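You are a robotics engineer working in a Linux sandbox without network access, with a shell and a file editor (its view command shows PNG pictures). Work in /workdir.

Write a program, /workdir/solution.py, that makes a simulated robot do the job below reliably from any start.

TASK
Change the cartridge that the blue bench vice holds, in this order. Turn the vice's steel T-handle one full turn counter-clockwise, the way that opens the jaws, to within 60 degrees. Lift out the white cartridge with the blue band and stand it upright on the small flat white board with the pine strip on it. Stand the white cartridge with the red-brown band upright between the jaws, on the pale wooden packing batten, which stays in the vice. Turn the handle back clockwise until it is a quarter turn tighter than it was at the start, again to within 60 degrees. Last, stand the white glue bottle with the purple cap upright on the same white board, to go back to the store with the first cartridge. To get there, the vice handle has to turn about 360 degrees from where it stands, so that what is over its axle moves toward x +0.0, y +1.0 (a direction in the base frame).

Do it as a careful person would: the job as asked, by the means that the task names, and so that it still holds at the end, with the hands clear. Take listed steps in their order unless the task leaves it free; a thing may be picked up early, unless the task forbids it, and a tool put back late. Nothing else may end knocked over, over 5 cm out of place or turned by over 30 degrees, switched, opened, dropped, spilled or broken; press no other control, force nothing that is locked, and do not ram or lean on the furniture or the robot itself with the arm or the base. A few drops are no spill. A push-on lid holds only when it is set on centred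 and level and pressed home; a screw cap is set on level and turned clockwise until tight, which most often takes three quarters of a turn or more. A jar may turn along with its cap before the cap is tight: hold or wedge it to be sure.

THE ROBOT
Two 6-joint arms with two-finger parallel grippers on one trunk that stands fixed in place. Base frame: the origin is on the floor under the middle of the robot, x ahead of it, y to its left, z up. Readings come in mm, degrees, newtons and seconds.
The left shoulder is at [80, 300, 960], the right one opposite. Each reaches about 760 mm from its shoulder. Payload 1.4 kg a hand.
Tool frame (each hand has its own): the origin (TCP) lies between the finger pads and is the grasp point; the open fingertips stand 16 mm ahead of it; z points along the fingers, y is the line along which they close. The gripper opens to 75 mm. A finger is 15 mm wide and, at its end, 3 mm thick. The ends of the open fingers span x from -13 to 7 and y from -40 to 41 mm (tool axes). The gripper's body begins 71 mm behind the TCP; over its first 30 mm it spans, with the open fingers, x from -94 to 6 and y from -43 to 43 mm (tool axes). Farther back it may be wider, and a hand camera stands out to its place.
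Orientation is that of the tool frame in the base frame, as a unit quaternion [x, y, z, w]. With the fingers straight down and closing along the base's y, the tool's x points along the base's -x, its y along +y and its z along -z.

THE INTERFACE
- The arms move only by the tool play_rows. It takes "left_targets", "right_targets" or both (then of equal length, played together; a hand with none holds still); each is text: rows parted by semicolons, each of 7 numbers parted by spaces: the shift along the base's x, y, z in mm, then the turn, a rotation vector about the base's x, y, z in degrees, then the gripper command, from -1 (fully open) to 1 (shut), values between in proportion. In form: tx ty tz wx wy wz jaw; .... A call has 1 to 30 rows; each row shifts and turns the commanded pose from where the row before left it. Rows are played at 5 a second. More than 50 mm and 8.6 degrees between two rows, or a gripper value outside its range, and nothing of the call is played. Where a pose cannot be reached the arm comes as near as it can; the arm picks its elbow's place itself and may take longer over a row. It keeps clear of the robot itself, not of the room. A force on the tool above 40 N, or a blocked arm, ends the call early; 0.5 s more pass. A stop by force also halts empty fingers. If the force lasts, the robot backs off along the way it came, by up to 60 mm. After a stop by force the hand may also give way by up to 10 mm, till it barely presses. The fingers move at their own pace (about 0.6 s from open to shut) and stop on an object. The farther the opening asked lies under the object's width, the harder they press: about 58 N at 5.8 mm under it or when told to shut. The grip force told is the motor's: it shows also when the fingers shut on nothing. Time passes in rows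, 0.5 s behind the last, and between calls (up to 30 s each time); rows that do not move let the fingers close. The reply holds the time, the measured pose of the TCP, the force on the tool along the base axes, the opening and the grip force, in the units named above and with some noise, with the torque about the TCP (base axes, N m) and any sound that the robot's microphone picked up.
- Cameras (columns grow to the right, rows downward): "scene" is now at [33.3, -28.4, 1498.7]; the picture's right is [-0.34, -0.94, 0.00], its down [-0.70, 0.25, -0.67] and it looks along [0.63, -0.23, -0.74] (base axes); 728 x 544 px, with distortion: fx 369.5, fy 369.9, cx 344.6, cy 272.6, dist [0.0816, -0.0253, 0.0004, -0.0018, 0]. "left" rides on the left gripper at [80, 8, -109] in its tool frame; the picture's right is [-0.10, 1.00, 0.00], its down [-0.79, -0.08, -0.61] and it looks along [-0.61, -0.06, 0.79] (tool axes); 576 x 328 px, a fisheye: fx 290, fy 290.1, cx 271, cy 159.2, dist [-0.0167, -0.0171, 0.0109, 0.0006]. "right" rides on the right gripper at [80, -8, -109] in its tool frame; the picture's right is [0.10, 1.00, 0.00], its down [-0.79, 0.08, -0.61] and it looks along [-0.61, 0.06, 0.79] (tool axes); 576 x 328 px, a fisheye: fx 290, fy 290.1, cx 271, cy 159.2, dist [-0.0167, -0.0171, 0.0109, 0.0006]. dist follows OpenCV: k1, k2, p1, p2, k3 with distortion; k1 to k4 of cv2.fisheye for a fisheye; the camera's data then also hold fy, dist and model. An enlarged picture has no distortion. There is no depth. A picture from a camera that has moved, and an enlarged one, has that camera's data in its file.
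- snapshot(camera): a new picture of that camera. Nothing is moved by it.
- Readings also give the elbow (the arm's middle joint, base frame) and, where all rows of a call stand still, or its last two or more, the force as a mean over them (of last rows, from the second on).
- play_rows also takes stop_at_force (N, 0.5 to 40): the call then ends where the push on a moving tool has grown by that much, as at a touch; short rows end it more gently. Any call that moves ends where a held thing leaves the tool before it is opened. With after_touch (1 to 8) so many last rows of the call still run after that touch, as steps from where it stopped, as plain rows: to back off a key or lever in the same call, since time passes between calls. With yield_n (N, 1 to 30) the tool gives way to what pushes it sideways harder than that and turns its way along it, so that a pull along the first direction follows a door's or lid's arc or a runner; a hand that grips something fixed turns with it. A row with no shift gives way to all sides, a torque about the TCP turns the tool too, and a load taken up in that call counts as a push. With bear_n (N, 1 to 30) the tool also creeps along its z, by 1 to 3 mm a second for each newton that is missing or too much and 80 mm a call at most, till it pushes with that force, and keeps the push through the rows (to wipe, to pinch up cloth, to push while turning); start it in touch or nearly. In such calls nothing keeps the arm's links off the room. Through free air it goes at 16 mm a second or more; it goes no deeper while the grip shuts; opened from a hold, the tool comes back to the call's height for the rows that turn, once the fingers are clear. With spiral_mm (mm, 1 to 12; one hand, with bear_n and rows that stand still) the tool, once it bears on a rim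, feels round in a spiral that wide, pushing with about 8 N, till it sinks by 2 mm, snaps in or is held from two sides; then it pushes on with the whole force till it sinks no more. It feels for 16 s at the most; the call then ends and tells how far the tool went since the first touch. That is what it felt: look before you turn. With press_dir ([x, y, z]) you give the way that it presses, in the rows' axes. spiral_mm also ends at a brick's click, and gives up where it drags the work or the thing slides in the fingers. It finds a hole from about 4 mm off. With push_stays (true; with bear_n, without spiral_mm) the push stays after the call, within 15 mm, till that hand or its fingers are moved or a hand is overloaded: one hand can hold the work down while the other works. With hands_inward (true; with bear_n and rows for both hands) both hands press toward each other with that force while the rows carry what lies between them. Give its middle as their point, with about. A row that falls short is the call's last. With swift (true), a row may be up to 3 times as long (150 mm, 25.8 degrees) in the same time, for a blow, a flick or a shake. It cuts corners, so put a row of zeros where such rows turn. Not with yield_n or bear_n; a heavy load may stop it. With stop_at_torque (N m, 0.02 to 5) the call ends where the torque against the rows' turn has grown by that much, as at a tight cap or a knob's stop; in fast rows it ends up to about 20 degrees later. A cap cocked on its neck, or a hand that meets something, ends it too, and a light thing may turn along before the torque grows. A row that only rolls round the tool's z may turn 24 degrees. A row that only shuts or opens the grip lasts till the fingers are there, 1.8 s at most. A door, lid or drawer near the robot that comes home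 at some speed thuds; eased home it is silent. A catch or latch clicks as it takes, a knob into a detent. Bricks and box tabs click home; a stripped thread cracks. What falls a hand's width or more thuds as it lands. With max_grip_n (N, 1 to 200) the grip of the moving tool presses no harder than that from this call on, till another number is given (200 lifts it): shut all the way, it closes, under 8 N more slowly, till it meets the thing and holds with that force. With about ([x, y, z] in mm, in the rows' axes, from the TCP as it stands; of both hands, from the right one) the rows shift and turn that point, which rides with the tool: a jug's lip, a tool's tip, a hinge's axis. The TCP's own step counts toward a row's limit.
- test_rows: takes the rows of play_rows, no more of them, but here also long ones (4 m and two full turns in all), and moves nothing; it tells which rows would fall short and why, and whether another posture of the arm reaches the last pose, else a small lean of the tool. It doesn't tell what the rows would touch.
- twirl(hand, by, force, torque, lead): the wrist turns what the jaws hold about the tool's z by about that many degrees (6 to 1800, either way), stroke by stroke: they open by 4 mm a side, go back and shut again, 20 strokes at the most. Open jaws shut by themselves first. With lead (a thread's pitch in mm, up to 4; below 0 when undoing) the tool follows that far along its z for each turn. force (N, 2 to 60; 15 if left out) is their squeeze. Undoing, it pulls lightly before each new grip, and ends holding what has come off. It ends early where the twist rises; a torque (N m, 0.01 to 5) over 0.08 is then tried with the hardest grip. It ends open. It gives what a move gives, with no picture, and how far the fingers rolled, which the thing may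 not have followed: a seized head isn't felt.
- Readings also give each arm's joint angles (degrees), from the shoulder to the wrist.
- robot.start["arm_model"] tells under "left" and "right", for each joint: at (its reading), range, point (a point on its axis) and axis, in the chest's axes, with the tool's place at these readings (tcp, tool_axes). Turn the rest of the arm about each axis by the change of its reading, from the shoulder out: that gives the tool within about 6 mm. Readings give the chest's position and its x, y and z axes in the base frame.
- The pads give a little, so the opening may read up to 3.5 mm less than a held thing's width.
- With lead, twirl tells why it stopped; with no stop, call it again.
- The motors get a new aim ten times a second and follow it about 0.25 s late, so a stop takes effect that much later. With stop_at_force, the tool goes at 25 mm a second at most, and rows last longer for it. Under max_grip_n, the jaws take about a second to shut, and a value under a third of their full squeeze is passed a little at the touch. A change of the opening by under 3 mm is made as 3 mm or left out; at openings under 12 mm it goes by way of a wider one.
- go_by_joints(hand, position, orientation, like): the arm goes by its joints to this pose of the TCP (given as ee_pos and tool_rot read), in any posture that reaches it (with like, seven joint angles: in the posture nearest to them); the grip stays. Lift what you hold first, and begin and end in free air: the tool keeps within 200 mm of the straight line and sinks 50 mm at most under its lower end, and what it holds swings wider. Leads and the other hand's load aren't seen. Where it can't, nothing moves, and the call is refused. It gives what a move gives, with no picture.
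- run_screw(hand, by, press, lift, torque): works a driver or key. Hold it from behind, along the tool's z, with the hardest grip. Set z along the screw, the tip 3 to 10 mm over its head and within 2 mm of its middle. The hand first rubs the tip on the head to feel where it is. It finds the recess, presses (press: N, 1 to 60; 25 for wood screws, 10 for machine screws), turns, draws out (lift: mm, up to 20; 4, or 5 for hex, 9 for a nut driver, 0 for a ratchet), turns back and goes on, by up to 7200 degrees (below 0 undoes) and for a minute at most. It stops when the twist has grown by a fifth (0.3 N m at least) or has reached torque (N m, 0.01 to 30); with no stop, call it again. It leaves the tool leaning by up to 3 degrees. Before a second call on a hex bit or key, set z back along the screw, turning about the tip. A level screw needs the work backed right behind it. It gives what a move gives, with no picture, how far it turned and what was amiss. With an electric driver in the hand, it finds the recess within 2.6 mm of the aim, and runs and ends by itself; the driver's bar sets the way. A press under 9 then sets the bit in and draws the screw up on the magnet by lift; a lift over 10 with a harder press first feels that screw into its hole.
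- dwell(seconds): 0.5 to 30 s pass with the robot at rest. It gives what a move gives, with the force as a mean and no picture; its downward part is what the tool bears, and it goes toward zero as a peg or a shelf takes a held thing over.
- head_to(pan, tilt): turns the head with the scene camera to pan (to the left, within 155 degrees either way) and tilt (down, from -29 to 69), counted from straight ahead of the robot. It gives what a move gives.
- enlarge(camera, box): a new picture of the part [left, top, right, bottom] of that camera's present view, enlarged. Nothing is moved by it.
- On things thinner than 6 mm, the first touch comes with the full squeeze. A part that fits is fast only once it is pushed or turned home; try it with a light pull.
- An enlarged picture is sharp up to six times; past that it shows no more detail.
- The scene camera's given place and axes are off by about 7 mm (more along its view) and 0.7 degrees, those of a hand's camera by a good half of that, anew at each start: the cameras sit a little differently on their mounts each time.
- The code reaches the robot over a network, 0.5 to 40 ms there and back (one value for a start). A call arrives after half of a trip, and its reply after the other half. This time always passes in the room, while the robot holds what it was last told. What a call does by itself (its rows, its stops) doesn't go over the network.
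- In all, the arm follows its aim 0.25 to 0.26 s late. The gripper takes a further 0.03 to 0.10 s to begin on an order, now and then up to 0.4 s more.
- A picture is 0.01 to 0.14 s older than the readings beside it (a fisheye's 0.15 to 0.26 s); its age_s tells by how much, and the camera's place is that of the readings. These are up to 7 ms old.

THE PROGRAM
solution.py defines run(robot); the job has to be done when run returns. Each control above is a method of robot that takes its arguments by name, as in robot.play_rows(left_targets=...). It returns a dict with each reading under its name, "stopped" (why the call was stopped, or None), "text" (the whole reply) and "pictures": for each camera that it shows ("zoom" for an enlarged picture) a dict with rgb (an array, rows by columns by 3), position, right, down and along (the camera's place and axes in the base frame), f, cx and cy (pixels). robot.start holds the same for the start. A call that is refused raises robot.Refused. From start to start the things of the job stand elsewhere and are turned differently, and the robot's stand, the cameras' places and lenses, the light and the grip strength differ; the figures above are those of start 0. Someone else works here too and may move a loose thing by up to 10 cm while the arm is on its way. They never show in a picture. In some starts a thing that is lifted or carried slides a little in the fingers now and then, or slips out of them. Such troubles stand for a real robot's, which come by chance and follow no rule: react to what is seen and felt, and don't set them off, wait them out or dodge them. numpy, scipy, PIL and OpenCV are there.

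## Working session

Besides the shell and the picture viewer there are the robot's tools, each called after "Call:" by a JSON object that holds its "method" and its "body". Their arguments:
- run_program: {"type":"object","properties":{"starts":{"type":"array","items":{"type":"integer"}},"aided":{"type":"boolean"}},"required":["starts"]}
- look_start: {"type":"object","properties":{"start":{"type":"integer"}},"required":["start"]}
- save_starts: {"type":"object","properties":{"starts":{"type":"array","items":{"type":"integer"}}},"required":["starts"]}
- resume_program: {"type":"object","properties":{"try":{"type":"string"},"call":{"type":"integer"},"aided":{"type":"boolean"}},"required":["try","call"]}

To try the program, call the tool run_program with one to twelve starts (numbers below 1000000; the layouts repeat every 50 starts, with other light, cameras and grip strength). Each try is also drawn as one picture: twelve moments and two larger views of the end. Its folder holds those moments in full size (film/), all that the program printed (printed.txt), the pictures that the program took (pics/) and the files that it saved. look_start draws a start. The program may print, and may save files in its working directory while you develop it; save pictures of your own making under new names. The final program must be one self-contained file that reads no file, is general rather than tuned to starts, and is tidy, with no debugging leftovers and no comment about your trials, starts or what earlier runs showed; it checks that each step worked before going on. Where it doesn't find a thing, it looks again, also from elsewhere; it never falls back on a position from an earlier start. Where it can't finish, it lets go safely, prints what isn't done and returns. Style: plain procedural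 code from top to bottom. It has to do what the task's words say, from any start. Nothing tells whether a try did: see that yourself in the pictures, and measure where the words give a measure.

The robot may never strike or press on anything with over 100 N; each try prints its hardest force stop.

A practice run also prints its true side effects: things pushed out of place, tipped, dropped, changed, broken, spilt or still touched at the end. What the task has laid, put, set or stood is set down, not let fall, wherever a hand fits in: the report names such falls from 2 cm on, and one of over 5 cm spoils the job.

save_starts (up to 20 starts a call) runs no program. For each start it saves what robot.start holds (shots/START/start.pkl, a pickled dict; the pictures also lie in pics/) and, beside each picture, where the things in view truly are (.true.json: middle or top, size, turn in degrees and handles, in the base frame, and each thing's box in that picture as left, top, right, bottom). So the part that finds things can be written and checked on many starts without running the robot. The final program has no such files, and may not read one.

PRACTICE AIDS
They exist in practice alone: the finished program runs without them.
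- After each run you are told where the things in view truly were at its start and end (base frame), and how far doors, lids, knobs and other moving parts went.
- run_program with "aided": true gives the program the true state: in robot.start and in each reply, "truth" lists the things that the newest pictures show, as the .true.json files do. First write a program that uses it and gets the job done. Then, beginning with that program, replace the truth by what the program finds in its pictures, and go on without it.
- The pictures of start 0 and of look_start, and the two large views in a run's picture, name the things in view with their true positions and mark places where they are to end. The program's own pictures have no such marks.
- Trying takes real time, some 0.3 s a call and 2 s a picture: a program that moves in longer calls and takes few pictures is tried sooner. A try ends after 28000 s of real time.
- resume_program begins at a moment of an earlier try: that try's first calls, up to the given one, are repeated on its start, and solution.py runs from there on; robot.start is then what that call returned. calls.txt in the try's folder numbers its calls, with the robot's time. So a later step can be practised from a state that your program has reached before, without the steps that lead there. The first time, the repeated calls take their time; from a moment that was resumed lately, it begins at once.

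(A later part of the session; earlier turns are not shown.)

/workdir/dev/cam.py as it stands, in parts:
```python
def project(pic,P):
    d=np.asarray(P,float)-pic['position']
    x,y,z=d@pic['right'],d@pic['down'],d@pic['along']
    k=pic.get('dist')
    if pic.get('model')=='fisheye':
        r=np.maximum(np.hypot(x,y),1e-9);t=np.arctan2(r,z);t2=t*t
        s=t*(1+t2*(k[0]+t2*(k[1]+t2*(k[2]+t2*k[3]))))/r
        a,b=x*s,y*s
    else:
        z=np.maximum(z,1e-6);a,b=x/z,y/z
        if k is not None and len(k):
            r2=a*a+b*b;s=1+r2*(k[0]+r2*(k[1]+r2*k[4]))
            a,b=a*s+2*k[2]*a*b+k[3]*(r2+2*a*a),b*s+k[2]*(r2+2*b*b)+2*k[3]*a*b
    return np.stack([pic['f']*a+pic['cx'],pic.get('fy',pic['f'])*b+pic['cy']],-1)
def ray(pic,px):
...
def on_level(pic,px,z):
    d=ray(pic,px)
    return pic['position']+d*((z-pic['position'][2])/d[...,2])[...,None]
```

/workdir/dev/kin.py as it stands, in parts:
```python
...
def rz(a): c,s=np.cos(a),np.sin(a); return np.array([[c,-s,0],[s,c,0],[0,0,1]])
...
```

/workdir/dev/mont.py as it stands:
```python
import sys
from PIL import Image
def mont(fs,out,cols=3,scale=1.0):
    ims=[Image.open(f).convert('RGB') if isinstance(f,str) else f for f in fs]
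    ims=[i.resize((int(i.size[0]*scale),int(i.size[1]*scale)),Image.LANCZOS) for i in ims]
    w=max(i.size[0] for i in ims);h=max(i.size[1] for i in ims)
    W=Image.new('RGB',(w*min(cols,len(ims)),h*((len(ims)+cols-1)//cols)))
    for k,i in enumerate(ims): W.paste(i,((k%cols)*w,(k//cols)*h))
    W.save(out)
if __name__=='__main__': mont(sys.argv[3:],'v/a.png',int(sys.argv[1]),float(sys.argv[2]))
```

```bash
cd /workdir; head -16 runs/006_start2/printed.txt | cut -c1-200; sed -e 's/right hand would fall short//; s/no clear posture reaches the last pose from here//; s/(1 is at the shoulder)//; s/the arm would meet the robot.s//' runs/006_start2/printed.txt | grep -E "^-?[0-9]+ (700|780|830|880) " | cut -c1-80 | head -72
```

```text
play_rows real 2.0 t 1.2 None [] [396.8, -302.3, 967.3] [-1.4, -0.2, -3.7] [-0.2 24.8 77.2 78.5 -0.3 -0.2]
head_to real 2.5 t 2.8 None [] [397.0, -302.4, 968.0] [-0.4, -0.9, -1.1] [-0.2 24.8 77.  78.6 -0.3 -0.2]
snapshot real 1.3 t None None ['scene'] None None 
none 1 1
it found no way there; nothing moved
it found no way there; nothing moved
none 1 -1
none 0 -1
go_by_joints real 1.4 t 3.8 None [] [400.1, -301.0, 998.9] [5.0, -0.4, 2.2] [-0.2 16.1 81.  73.4  0.1 -0.1]
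go_by_joints real 1.4 t 4.6 None [] [400.6, -300.7, 879.5] [2.4, 0.7, 0.2] [-0.1 27.8 92.9 59.2 -0.   0. ]
-600 700 0 every row is in reach
-600 700 90 right hand would fall short: row 1, 2 (row 1: joint 6 at its end (1 is at the shoulder); short by 25.0 mm and 6.0 degrees; no clear posture reaches the last pose from here)
-600 700 -90 every row is in reach
-600 780 0 every row is in reach
-600 780 90 right hand would fall short: row 1, 2 (row 1: joint 6 at its end (1 is at the shoulder); short by 23.0 mm and 6.0 degrees; no clear posture reaches the last pose from here)
-600 780 -90 every row is in reach
-600 700 0 every row is in reach
-600 700 90 : row 1, 2 (row 1: joint 6 at its end ; short by 25.0 mm and 6.0 deg
-600 700 -90 every row is in reach
-600 780 0 every row is in reach
-600 780 90 : row 1, 2 (row 1: joint 6 at its end ; short by 23.0 mm and 6.0 deg
-600 780 -90 every row is in reach
-600 830 0 every row is in reach
-600 830 90 : row 1, 2 (row 1: joint 6 at its end ; short by 22.0 mm and 6.0 deg
-600 830 -90 every row is in reach
-600 880 0 every row is in reach
-600 880 90 : row 1, 2 (row 1: joint 6 at its end ; short by 22.0 mm and 6.0 deg
-600 880 -90 every row is in reach
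-560 700 0 every row is in reach
-560 700 90 : row 1, 2 (row 1: joint 6 at its end ; short by 11.0 mm and 3.0 deg
-560 700 -90 every row is in reach
-560 780 0 every row is in reach
-560 780 90 : row 1, 2 (row 1: joint 6 at its end ; short by 10.0 mm and 3.0 deg
-560 780 -90 every row is in reach
-560 830 0 every row is in reach
-560 830 90 : row 1, 2 (row 1: joint 6 at its end ; short by 10.0 mm and 3.0 deg
-560 830 -90 every row is in reach
-560 880 0 every row is in reach
-560 880 90 : row 1, 2 (row 1: joint 6 at its end ; short by 10.0 mm and 3.0 deg
-560 880 -90 every row is in reach
-510 700 0 every row is in reach
-510 700 90 : row 2 (row 2: joint 6 at its end ; short by 364.0 mm and 1.0 degre
-510 700 -90 : row 2 (row 2:  body; short by 187.0 mm and 0.0 degrees; ; it does
-510 780 0 every row is in reach
-510 780 90 : row 2 (row 2: joint 6 at its end ; short by 364.0 mm and 1.0 degre
-510 780 -90 every row is in reach
-510 830 0 every row is in reach
-510 830 90 : row 2 (row 2: joint 6 at its end ; short by 364.0 mm and 1.0 degre
-510 830 -90 every row is in reach
-510 880 0 every row is in reach
-510 880 90 : row 2 (row 2: joint 6 at its end ; short by 364.0 mm and 1.0 degre
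-510 880 -90 every row is in reach
-460 700 0 : row 2 (row 2:  body; short by 128.0 mm and 0.0 degrees; ; it does w
-460 700 90 : row 2 (row 2: joint 6 at its end ; short by 275.0 mm and 0.0 degre
-460 700 -90 : row 2 (row 2:  body; short by 187.0 mm and 0.0 degrees; )
-460 780 0 : row 2 (row 2:  body; short by 170.0 mm and 0.0 degrees; )
-460 780 90 : row 2 (row 2: joint 6 at its end ; short by 275.0 mm and 0.0 degre
-460 780 -90 : row 2 (row 2:  body; short by 106.0 mm and 0.0 degrees; another p
-460 830 0 : row 2 (row 2:  body; short by 170.0 mm and 0.0 degrees; )
-460 830 90 : row 2 (row 2: joint 6 at its end ; short by 275.0 mm and 0.0 degre
-460 830 -90 : row 2 (row 2:  body; short by 111.0 mm and 0.0 degrees; another p
-460 880 0 every row is in reach
-460 880 90 : row 2 (row 2: joint 6 at its end ; short by 275.0 mm and 0.0 degre
-460 880 -90 : row 2 (row 2:  body; short by 77.0 mm and 0.0 degrees; another po
-300 700 0 : row 2 (row 2:  body; short by 268.0 mm and 0.0 degrees; )
-300 700 90 : row 2 (row 2:  body; short by 193.0 mm and 0.0 degrees; )
-300 700 -90 : row 2 (row 2:  body; short by 193.0 mm and 0.0 degrees; )
-300 780 0 : row 2 (row 2:  body; short by 203.0 mm and 0.0 degrees; )
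-300 780 90 : row 2 (row 2:  body; short by 227.0 mm and 0.0 degrees; )
-300 780 -90 : row 2 (row 2:  body; short by 227.0 mm and 0.0 degrees; )
-300 830 0 : row 2 (row 2:  body; short by 230.0 mm and 0.0 degrees; )
-300 830 90 : row 2 (row 2:  body; short by 216.0 mm and 0.0 degrees; )
-300 830 -90 : row 2 (row 2:  body; short by 216.0 mm and 0.0 degrees; )
-300 880 0 : row 2 (row 2:  body; short by 224.0 mm and 0.0 degrees; )
-300 880 90 : row 2 (row 2:  body; short by 190.0 mm and 0.0 degrees; )
-300 880 -90 : row 2 (row 2:  body; short by 193.0 mm and 0.0 degrees; )
-150 700 0 : row 2 (row 2:  body; short by 266.0 mm and 0.0 degrees; )
-150 700 90 : row 2 (row 2:  body; short by 193.0 mm and 0.0 degrees; )
-150 700 -90 : row 2 (row 2: joint 6 at its end ; short by 256.0 mm and 0.0 degr
-150 780 0 : row 2 (row 2:  body; short by 170.0 mm and 0.0 degrees; )
-150 780 90 : row 2 (row 2:  body; short by 227.0 mm and 0.0 degrees; )
-150 780 -90 : row 2 (row 2: joint 6 at its end ; short by 256.0 mm and 0.0 degr
-150 830 0 : row 2 (row 2:  body; short by 170.0 mm and 0.0 degrees; )
-150 830 90 : row 2 (row 2:  body; short by 216.0 mm and 0.0 degrees; )
-150 830 -90 : row 2 (row 2: joint 6 at its end ; short by 256.0 mm and 0.0 degr
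-150 880 0 : row 2 (row 2:  body; short by 86.0 mm and 0.0 degrees; another post
-150 880 90 : row 2 (row 2:  body; short by 93.0 mm and 0.0 degrees; )
-150 880 -90 : row 2 (row 2: joint 6 at its end ; short by 256.0 mm and 0.0 degr
```

```bash
cd /workdir; cat > dev/base.py <<'E'
import sys,json,pickle,glob,cv2
import numpy as np
from PIL import Image
sys.path.insert(0,'/workdir/dev')
exec(open('/workdir/dev/kin.py').read());exec(open('/workdir/dev/cam.py').read())
np.set_printoptions(precision=2,suppress=True,linewidth=160)
def load(f):
    p=json.load(open(f.replace('.png','.json')))
    for k in ('position','right','down','along','dist'):
        if k in p: p[k]=np.array(p[k])
    p['rgb']=np.array(Image.open(f).convert('RGB'));return p
def up(rgb,s): return cv2.resize(rgb,None,fx=s,fy=s,interpolation=cv2.INTER_CUBIC)
def line(im,pic,A,B,s=1,col=(255,255,0)):
    P=np.linspace(A,B,12);px=(project(pic,P)+.5)*s-.5
    cv2.polylines(im,[np.round(px*8).astype(np.int32)],False,col,1,cv2.LINE_AA,3)
def box(im,pic,R,T,lo,hi,s=1,col=(255,255,0)):
    C=[T+R@[ (lo,hi)[i][0],(lo,hi)[j][1],(lo,hi)[k][2]] for i in (0,1) for j in (0,1) for k in (0,1)]
    for a in range(8):
        for b in (1,2,4):
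            if not a&b: line(im,pic,C[a],C[a|b],s,col)
E
cat > dev/t2.py <<'E'
from base import *
d=pickle.load(open('shots/2/start.pkl','rb'));p=d['pictures']['scene']
for z in (850,870,893): print(z,on_level(p,np.array([[77,480],[134,392],[150,372]]),z))
d=pickle.load(open('shots/0/start.pkl','rb'));p=d['pictures']['scene']
for z in (850,870,893): print(z,on_level(p,np.array([[650,544],[545,410],[200,544]]),z))
d=pickle.load(open('shots/1/start.pkl','rb'));p=d['pictures']['scene']
for z in (850,870,893): print(z,on_level(p,np.array([[1306-728,493],[1213-728,400],[990-728,544]]),z))
L=pickle.load(open('runs/005_start2/log.pkl','rb'))
fs=sorted(glob.glob('runs/005_start2/pics/*zoom.png'));ims=[];k=0
for i,(n,a,r) in enumerate(L):
    if n=='enlarge':
        s=L[i-1][2];T=np.array(s['right_ee_pos']);R=Rot.from_quat(s['right_tool_rot']).as_matrix()
        pic=load(fs[k]);k+=1;im=up(pic['rgb'],2)
        w=s['right_gripper_width']/2
        box(im,pic,R,T,(-94,-43,-101),(6,43,-71),2)
        box(im,pic,R,T,(68,-20,-121),(92,4,-97),2,(0,255,0))
        for sg in (1,-1):
            line(im,pic,T+R@[0,sg*w,16],T+R@[0,sg*w,-71],2,(255,0,0))
        line(im,pic,T+R@[-44,0,-71],T+R@[-44,0,-166],2,(0,255,255))
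        ims.append(Image.fromarray(im[250:950,250:1100]) if k<3 else Image.fromarray(im[150:850,250:1100]))
from mont import mont
d=pickle.load(open('shots/0/start.pkl','rb'));p=d['pictures']['left']
mont(ims,'v/a.png',2)
Image.fromarray(up(np.clip(p['rgb']*1.8,0,255).astype(np.uint8),2)).save('v/b.png')
E
cd dev; python3 -c "
import os;os.chdir('/workdir');exec(open('dev/t2.py').read())"
```

```text
Traceback (most recent call last):
  File "<string>", line 2, in <module>
    import os;os.chdir('/workdir');exec(open('dev/t2.py').read())
                                   ~~~~^^^^^^^^^^^^^^^^^^^^^^^^^^
  File "<string>", line 1, in <module>
ModuleNotFoundError: No module named 'base'
```

View /workdir/v/a.png

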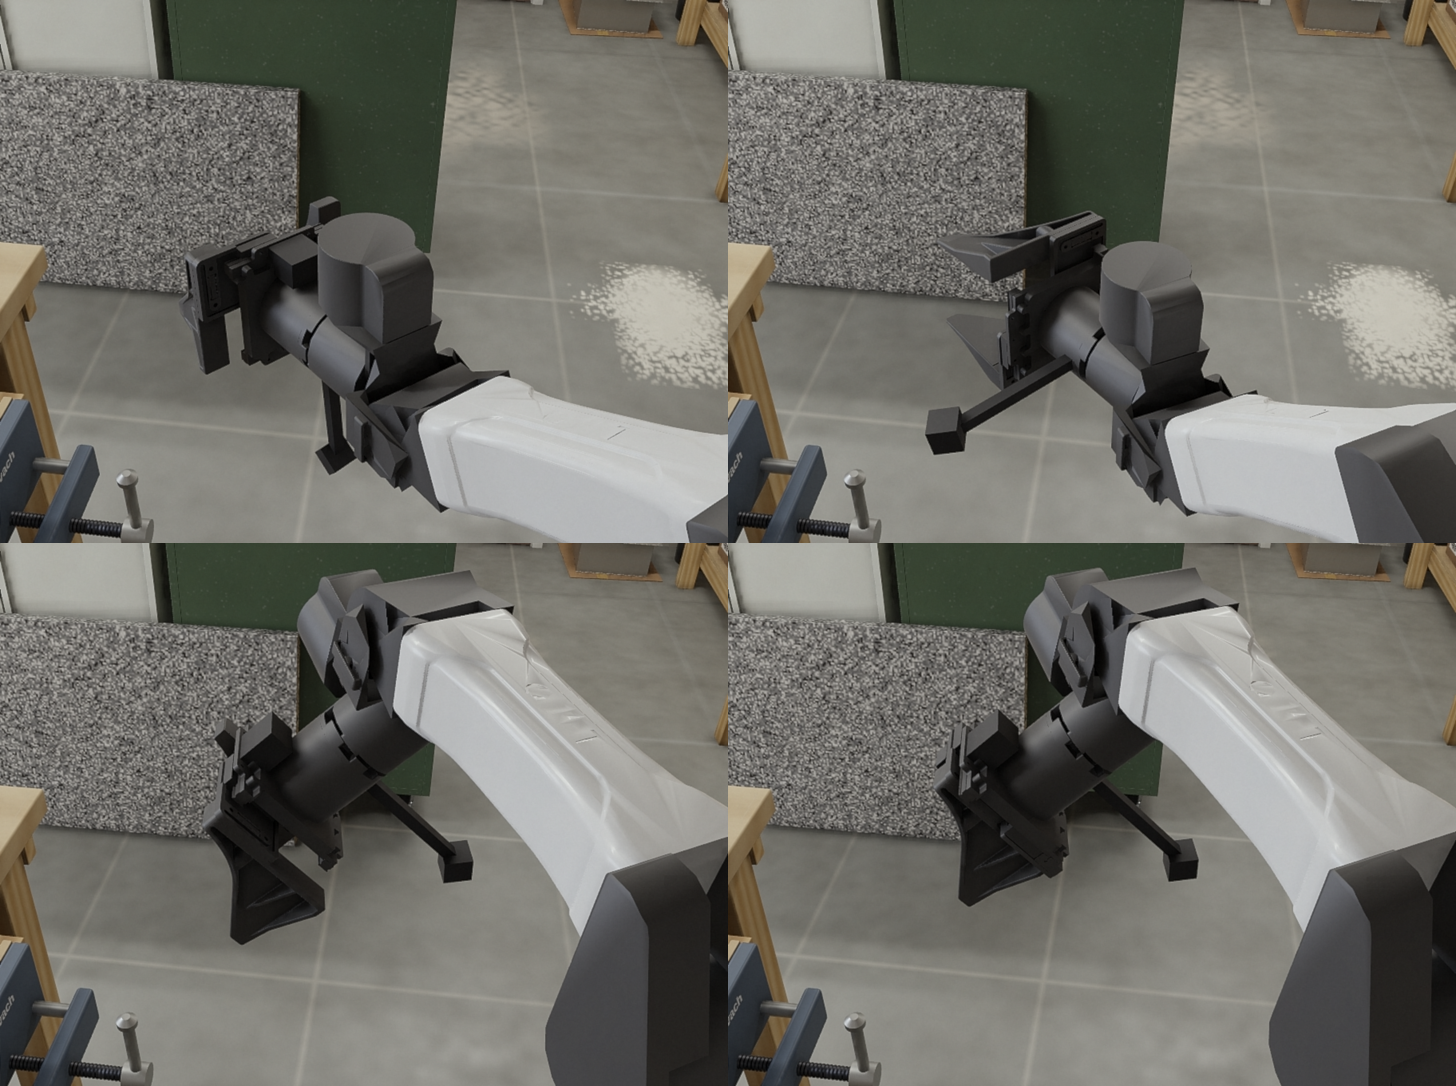

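View /workdir/v/b.png

```text
The path /workdir/v/b.png does not exist. Please provide a valid path.
```

```bash
cd /workdir; python3 dev/t2.py && python3 dev/mont.py 1 0.8 v/a.png v/b.png
```

```text
850 [[-74.53 441.87 850.  ]
 [ 64.72 438.98 850.  ]
 [104.   432.66 850.  ]]
870 [[-71.38 428.57 870.  ]
 [ 63.5  425.78 870.  ]
 [101.55 419.65 870.  ]]
893 [[-67.75 413.29 893.  ]
 [ 62.1  410.59 893.  ]
 [ 98.72 404.7  893.  ]]
850 [[ -31.61 -452.55  850.  ]
 [ 163.76 -444.79  850.  ]
 [ 173.98  133.5   850.  ]]
870 [[ -29.61 -439.48  870.  ]
 [ 159.74 -431.95  870.  ]
 [ 169.64  128.51  870.  ]]
893 [[ -27.31 -424.44  893.  ]
 [ 155.11 -417.19  893.  ]
 [ 164.65  122.77  893.  ]]
850 [[ -80.36 -440.2   850.  ]
 [ 100.21 -440.74  850.  ]
 [ 152.     12.96  850.  ]]
870 [[ -77.13 -428.21  870.  ]
 [  97.9  -428.73  870.  ]
 [ 148.11   11.06  870.  ]]
893 [[ -73.41 -414.43  893.  ]
 [  95.26 -414.93  893.  ]
 [ 143.63    8.87  893.  ]]
```

View /workdir/v/a.png

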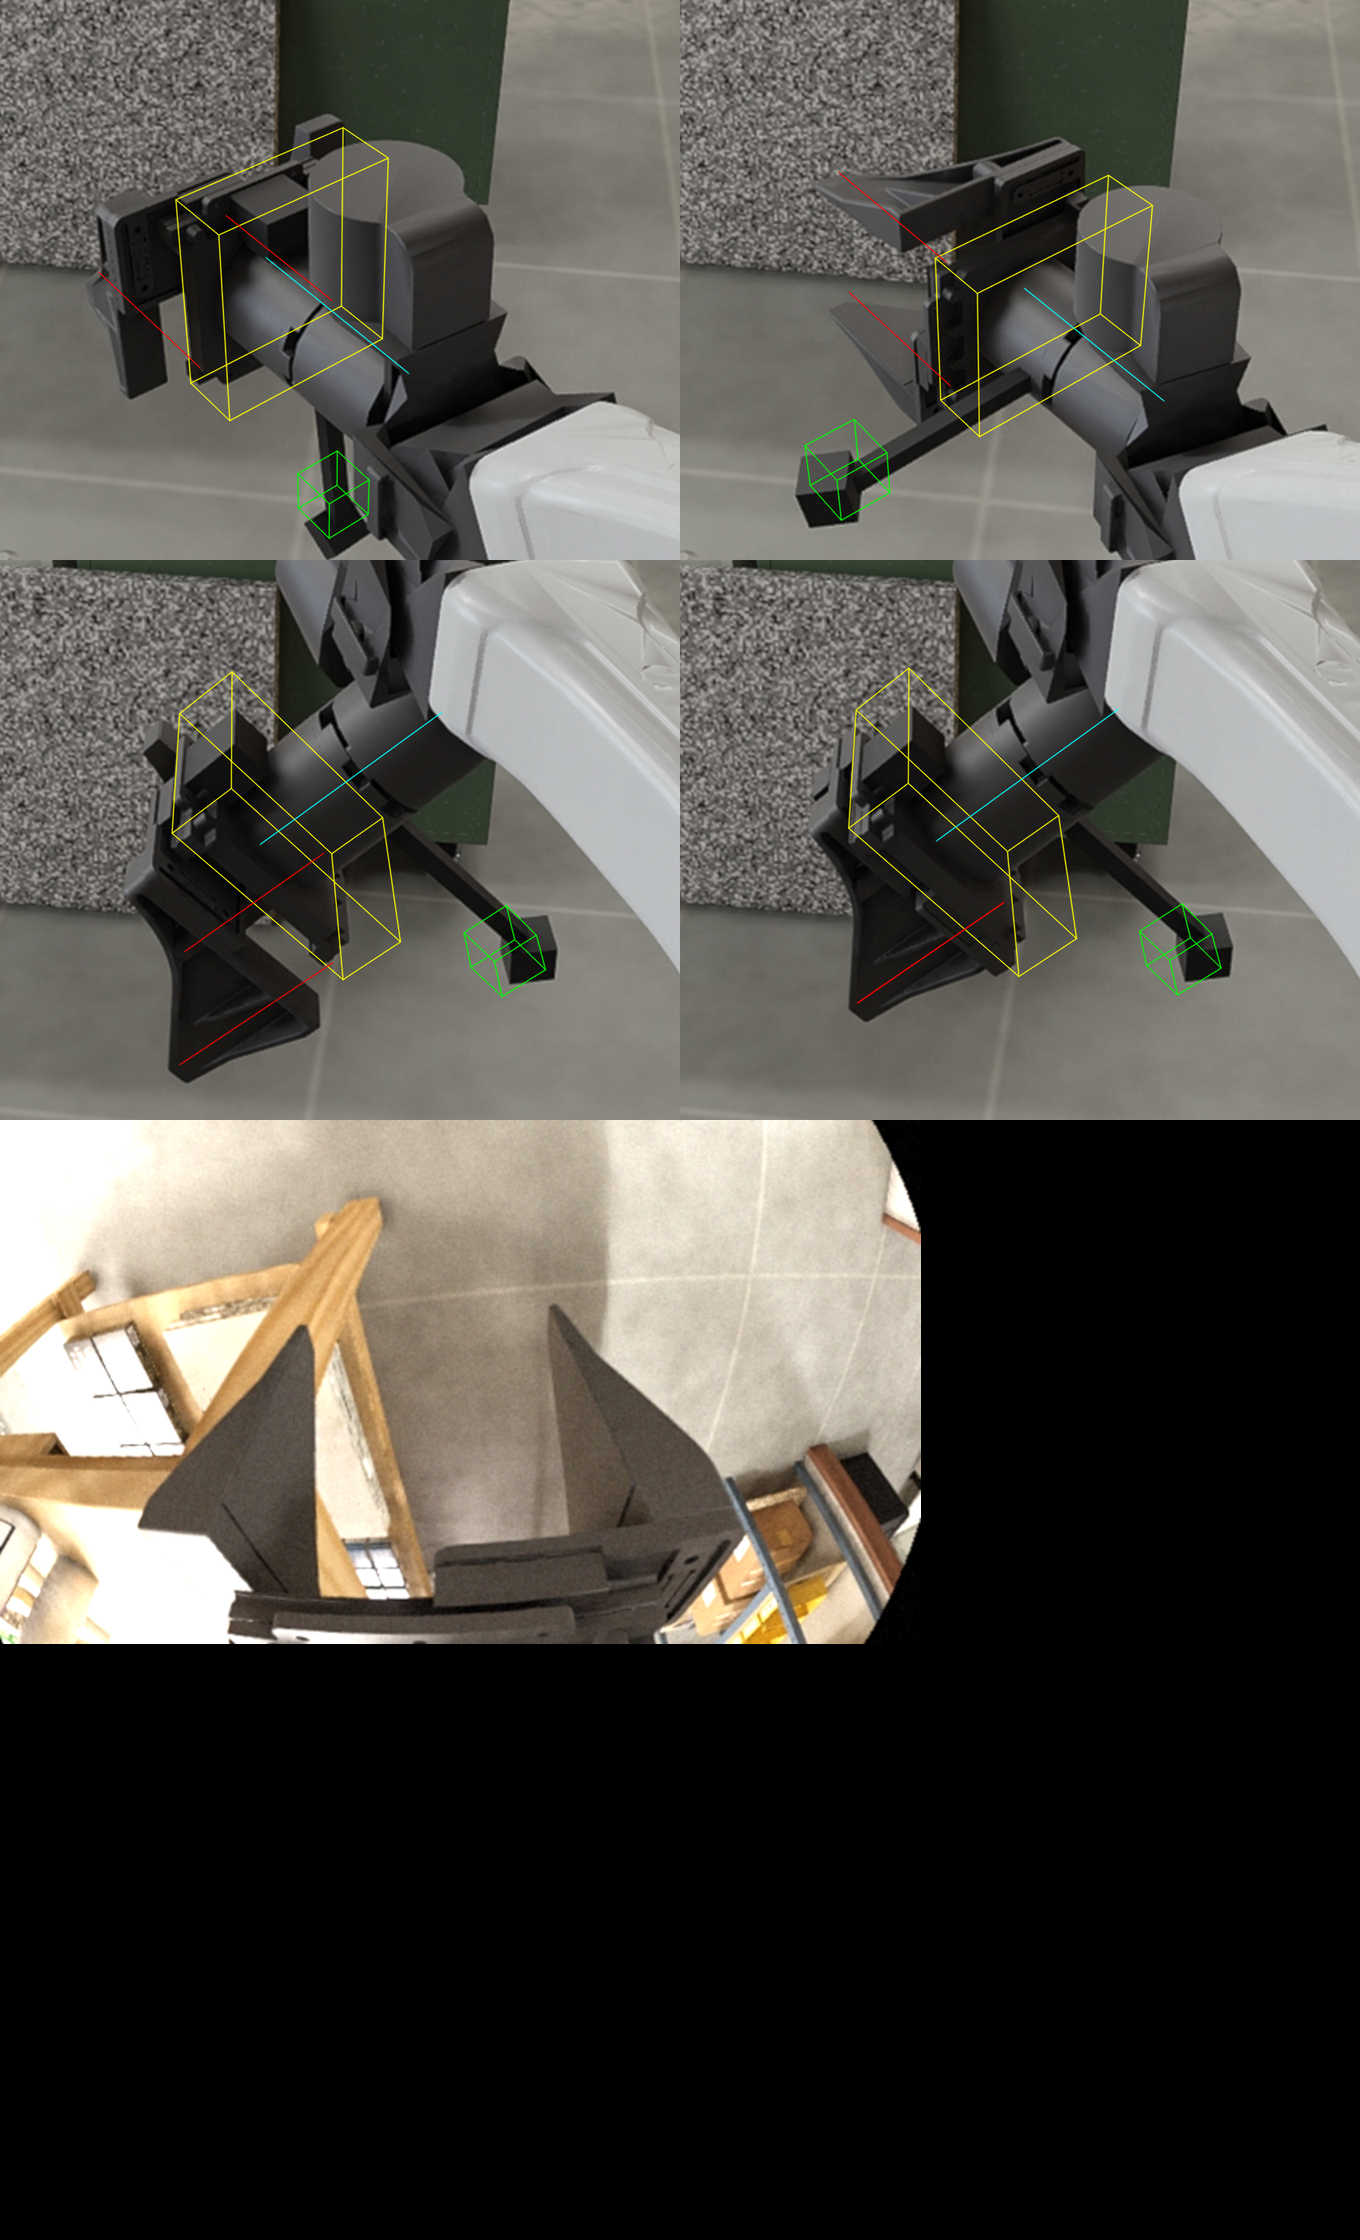

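```bash
cd /workdir; cat > dev/t3.py <<'E'
from base import *
from scipy.optimize import least_squares
P=[load(f'runs/004_start4/pics/00{i}_zoom.png') for i in (2,3,4)]
B=rz(np.radians(45));O=np.array([616.1,-34.6,0]);
bd=np.array([682,195,0.])
obs=[(0,(108,166),O+B@[1,20,1058]),(2,(132,98),np.array([460,214,1095.])),(2,(564,79),bd+B@[-100,-150,877]),(2,(413,6),bd+B@[22,-110,895]),(2,(450,33),bd+B@[-22,-110,895]),(2,(223,140),bd+B@[0,70,895]),(2,(387,42),bd+B@[0,-70,895])]
def fix(p,x):
    R=Rot.from_rotvec(np.radians(x[3:])).as_matrix();q=dict(p);q['position']=p['position']+x[:3]
    for k in ('right','down','along'): q[k]=R@p[k]
    return q
def res(x): return np.r_[np.concatenate([project(fix(P[i],x),X)-px for i,px,X in obs]),x[:3]/6,x[3:]/.5]
x=least_squares(res,np.zeros(6)).x;print(x,res(x))
P=[fix(p,x) for p in P]
def onplane(p,px,ax,val):
    c=B.T@(p['position']-O);d=B.T@ray(p,np.array(px,float));return c+d*(val-c[ax])/d[ax]
for n,i,px,ax,val in [('knob top',1,(365,184),1,0),('hub front centre',1,(349,324),1,0),('hub front centre',1,(349,324),2,777),('knob bottom',1,(293,421),1,0),('screw at hub',1,(293,287),2,777),('screw at plate',1,(192,212),2,777),('screw at jaw',1,(78,125),2,777),
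 ('bench corner',0,(333,144),2,860),('bench edge',2,(120,440),2,860),('bench edge',2,(540,150),2,860),('batten corners',2,(483,322),2,823),('batten',2,(523,357),2,823),
 ('plate tl',1,(28,268),1,75),('plate tr',1,(290,46),1,-75),('plate tr2',1,(322,63),1,-75),('plate bl',1,(55,352),1,75),('plate tl2',1,(58,290),1,75),
 ('fixed jaw l',2,(507,232),2,860),('fixed jaw l',2,(520,244),2,860),('fixed r',0,(155,275),2,860),('fixed r',0,(165,283),2,860),('wood l',0,(58,421),2,860),('wood r',0,(208,309),2,860),('jaw l',0,(82,444),2,860),('jaw r',0,(228,327),2,860)]:
    print(n,onplane(P[i],px,ax,val))
print([p['f'] for p in P], np.linalg.norm(P[1]['position']-(O+B@[-186,0,777])))
pickle.dump(P,open('dev/P4.pkl','wb'))
E
python3 dev/t3.py
```

```text
[-3.71  7.81  1.58  0.39 -0.28  0.26] [-0.16  1.24 -0.3  -0.49  1.24 -0.81 -1.94 -1.33  0.08 -0.2   0.51  0.05  0.5   1.75 -0.62  1.3   0.26  0.78 -0.57  0.51]
knob top [-187.76    0.    873.12]
hub front centre [-199.24    0.    788.57]
hub front centre [-196.26   -7.25  777.  ]
knob bottom [-189.2     0.    697.14]
screw at hub [-169.33   -4.84  777.  ]
screw at plate [-116.05   -3.58  777.  ]
screw at jaw [-51.19  -3.02 777.  ]
bench corner [  41.01 -362.07  860.  ]
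bench edge [ 78.86 354.38 860.  ]
bench edge [ 81.39  16.78 860.  ]
batten corners [ 18.81 127.98 823.  ]
batten [-20.09 128.13 823.  ]
plate tl [-93.15  75.   791.56]
plate tr [-103.86  -75.    817.29]
plate tr2 [-120.37  -75.    820.43]
plate bl [-112.21   75.    748.76]
plate tl2 [-109.57   75.    793.56]
fixed jaw l [ 41.33  84.52 860.  ]
fixed jaw l [ 27.75  85.39 860.  ]
fixed r [ 36.72 -90.26 860.  ]
fixed r [ 23.65 -89.05 860.  ]
wood l [-22.55  88.39 860.  ]
wood r [-23.85 -91.76 860.  ]
jaw l [-51.75  90.83 860.  ]
jaw r [-49.69 -87.58 860.  ]
[1028.5, 2051.3, 1280.1] 868.5387892630097
```

```bash
cd /workdir; cat >> dev/base.py <<'E'
def cyl(im,pic,A,Bp,r,s=1,col=(255,255,0)):
    A=np.array(A,float);Bp=np.array(Bp,float);d=(Bp-A)/np.linalg.norm(Bp-A)
    e=np.cross(d,A-pic['position']);e/=np.linalg.norm(e);f=np.cross(d,e)
    for sg in (1,-1): line(im,pic,A+sg*r*e,Bp+sg*r*e,s,col)
    t=np.linspace(0,2*np.pi,40)[:,None]
    for C in (A,Bp):
        px=(project(pic,C+r*(np.cos(t)*e+np.sin(t)*f))+.5)*s-.5
        cv2.polylines(im,[np.round(px*8).astype(np.int32)],False,col,1,cv2.LINE_AA,3)
def vice(im,p,B,O,s=1):
    box(im,p,B,O,(24,-90,765),(38,90,860),s)
    box(im,p,B,O,(-54,-90,765),(-32,90,860),s)
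    box(im,p,B,O,(-32,-90,793),(-23,90,860),s,(255,0,0))
    box(im,p,B,O,(-116,-81,752),(-98,81,802),s)
    box(im,p,B,O,(-22.5,-130,793),(22.5,130,823),s,(0,255,0))
    W=lambda *a:O+B@a
    cyl(im,p,W(-201,0,777),W(-171,0,777),15,s,(0,255,255))
    cyl(im,p,W(-171,0,777),W(-54,0,777),8,s,(0,255,255))
    cyl(im,p,W(-186,0,697),W(-186,0,857),6,s,(0,255,255))
    for sg in (1,-1):
        cyl(im,p,W(-186,0,777+sg*76),W(-186,0,777+sg*84),11,s,(0,255,255))
        cyl(im,p,W(-98,sg*60,777),W(-54,sg*60,777),7,s,(0,255,255))
    cyl(im,p,W(1,20,823),W(1,20,1035),23,s,(255,0,255))
    cyl(im,p,W(1,20,975),W(1,20,1025),23,s,(255,0,255))
    cyl(im,p,W(1,20,1045),W(1,20,1058),7,s,(255,0,255))
    line(im,p,W(40,-360,860),W(40,500,860),s,(255,0,0))
E
cat > dev/t4.py <<'E'
from base import *
from mont import mont
P=pickle.load(open('dev/P4.pkl','rb'))
B=rz(np.radians(45));O=np.array([616.1,-34.6,0]);ims=[]
for p,c in zip(P[:2],[(0,140,340,543),(0,0,420,470)]):
    im=up(p['rgb'],2);vice(im,p,B,O,2);ims.append(Image.fromarray(im).crop([2*x for x in c]))
mont(ims,'v/a.png',2)
E
python3 dev/t4.py
```

```text
(no output)
```

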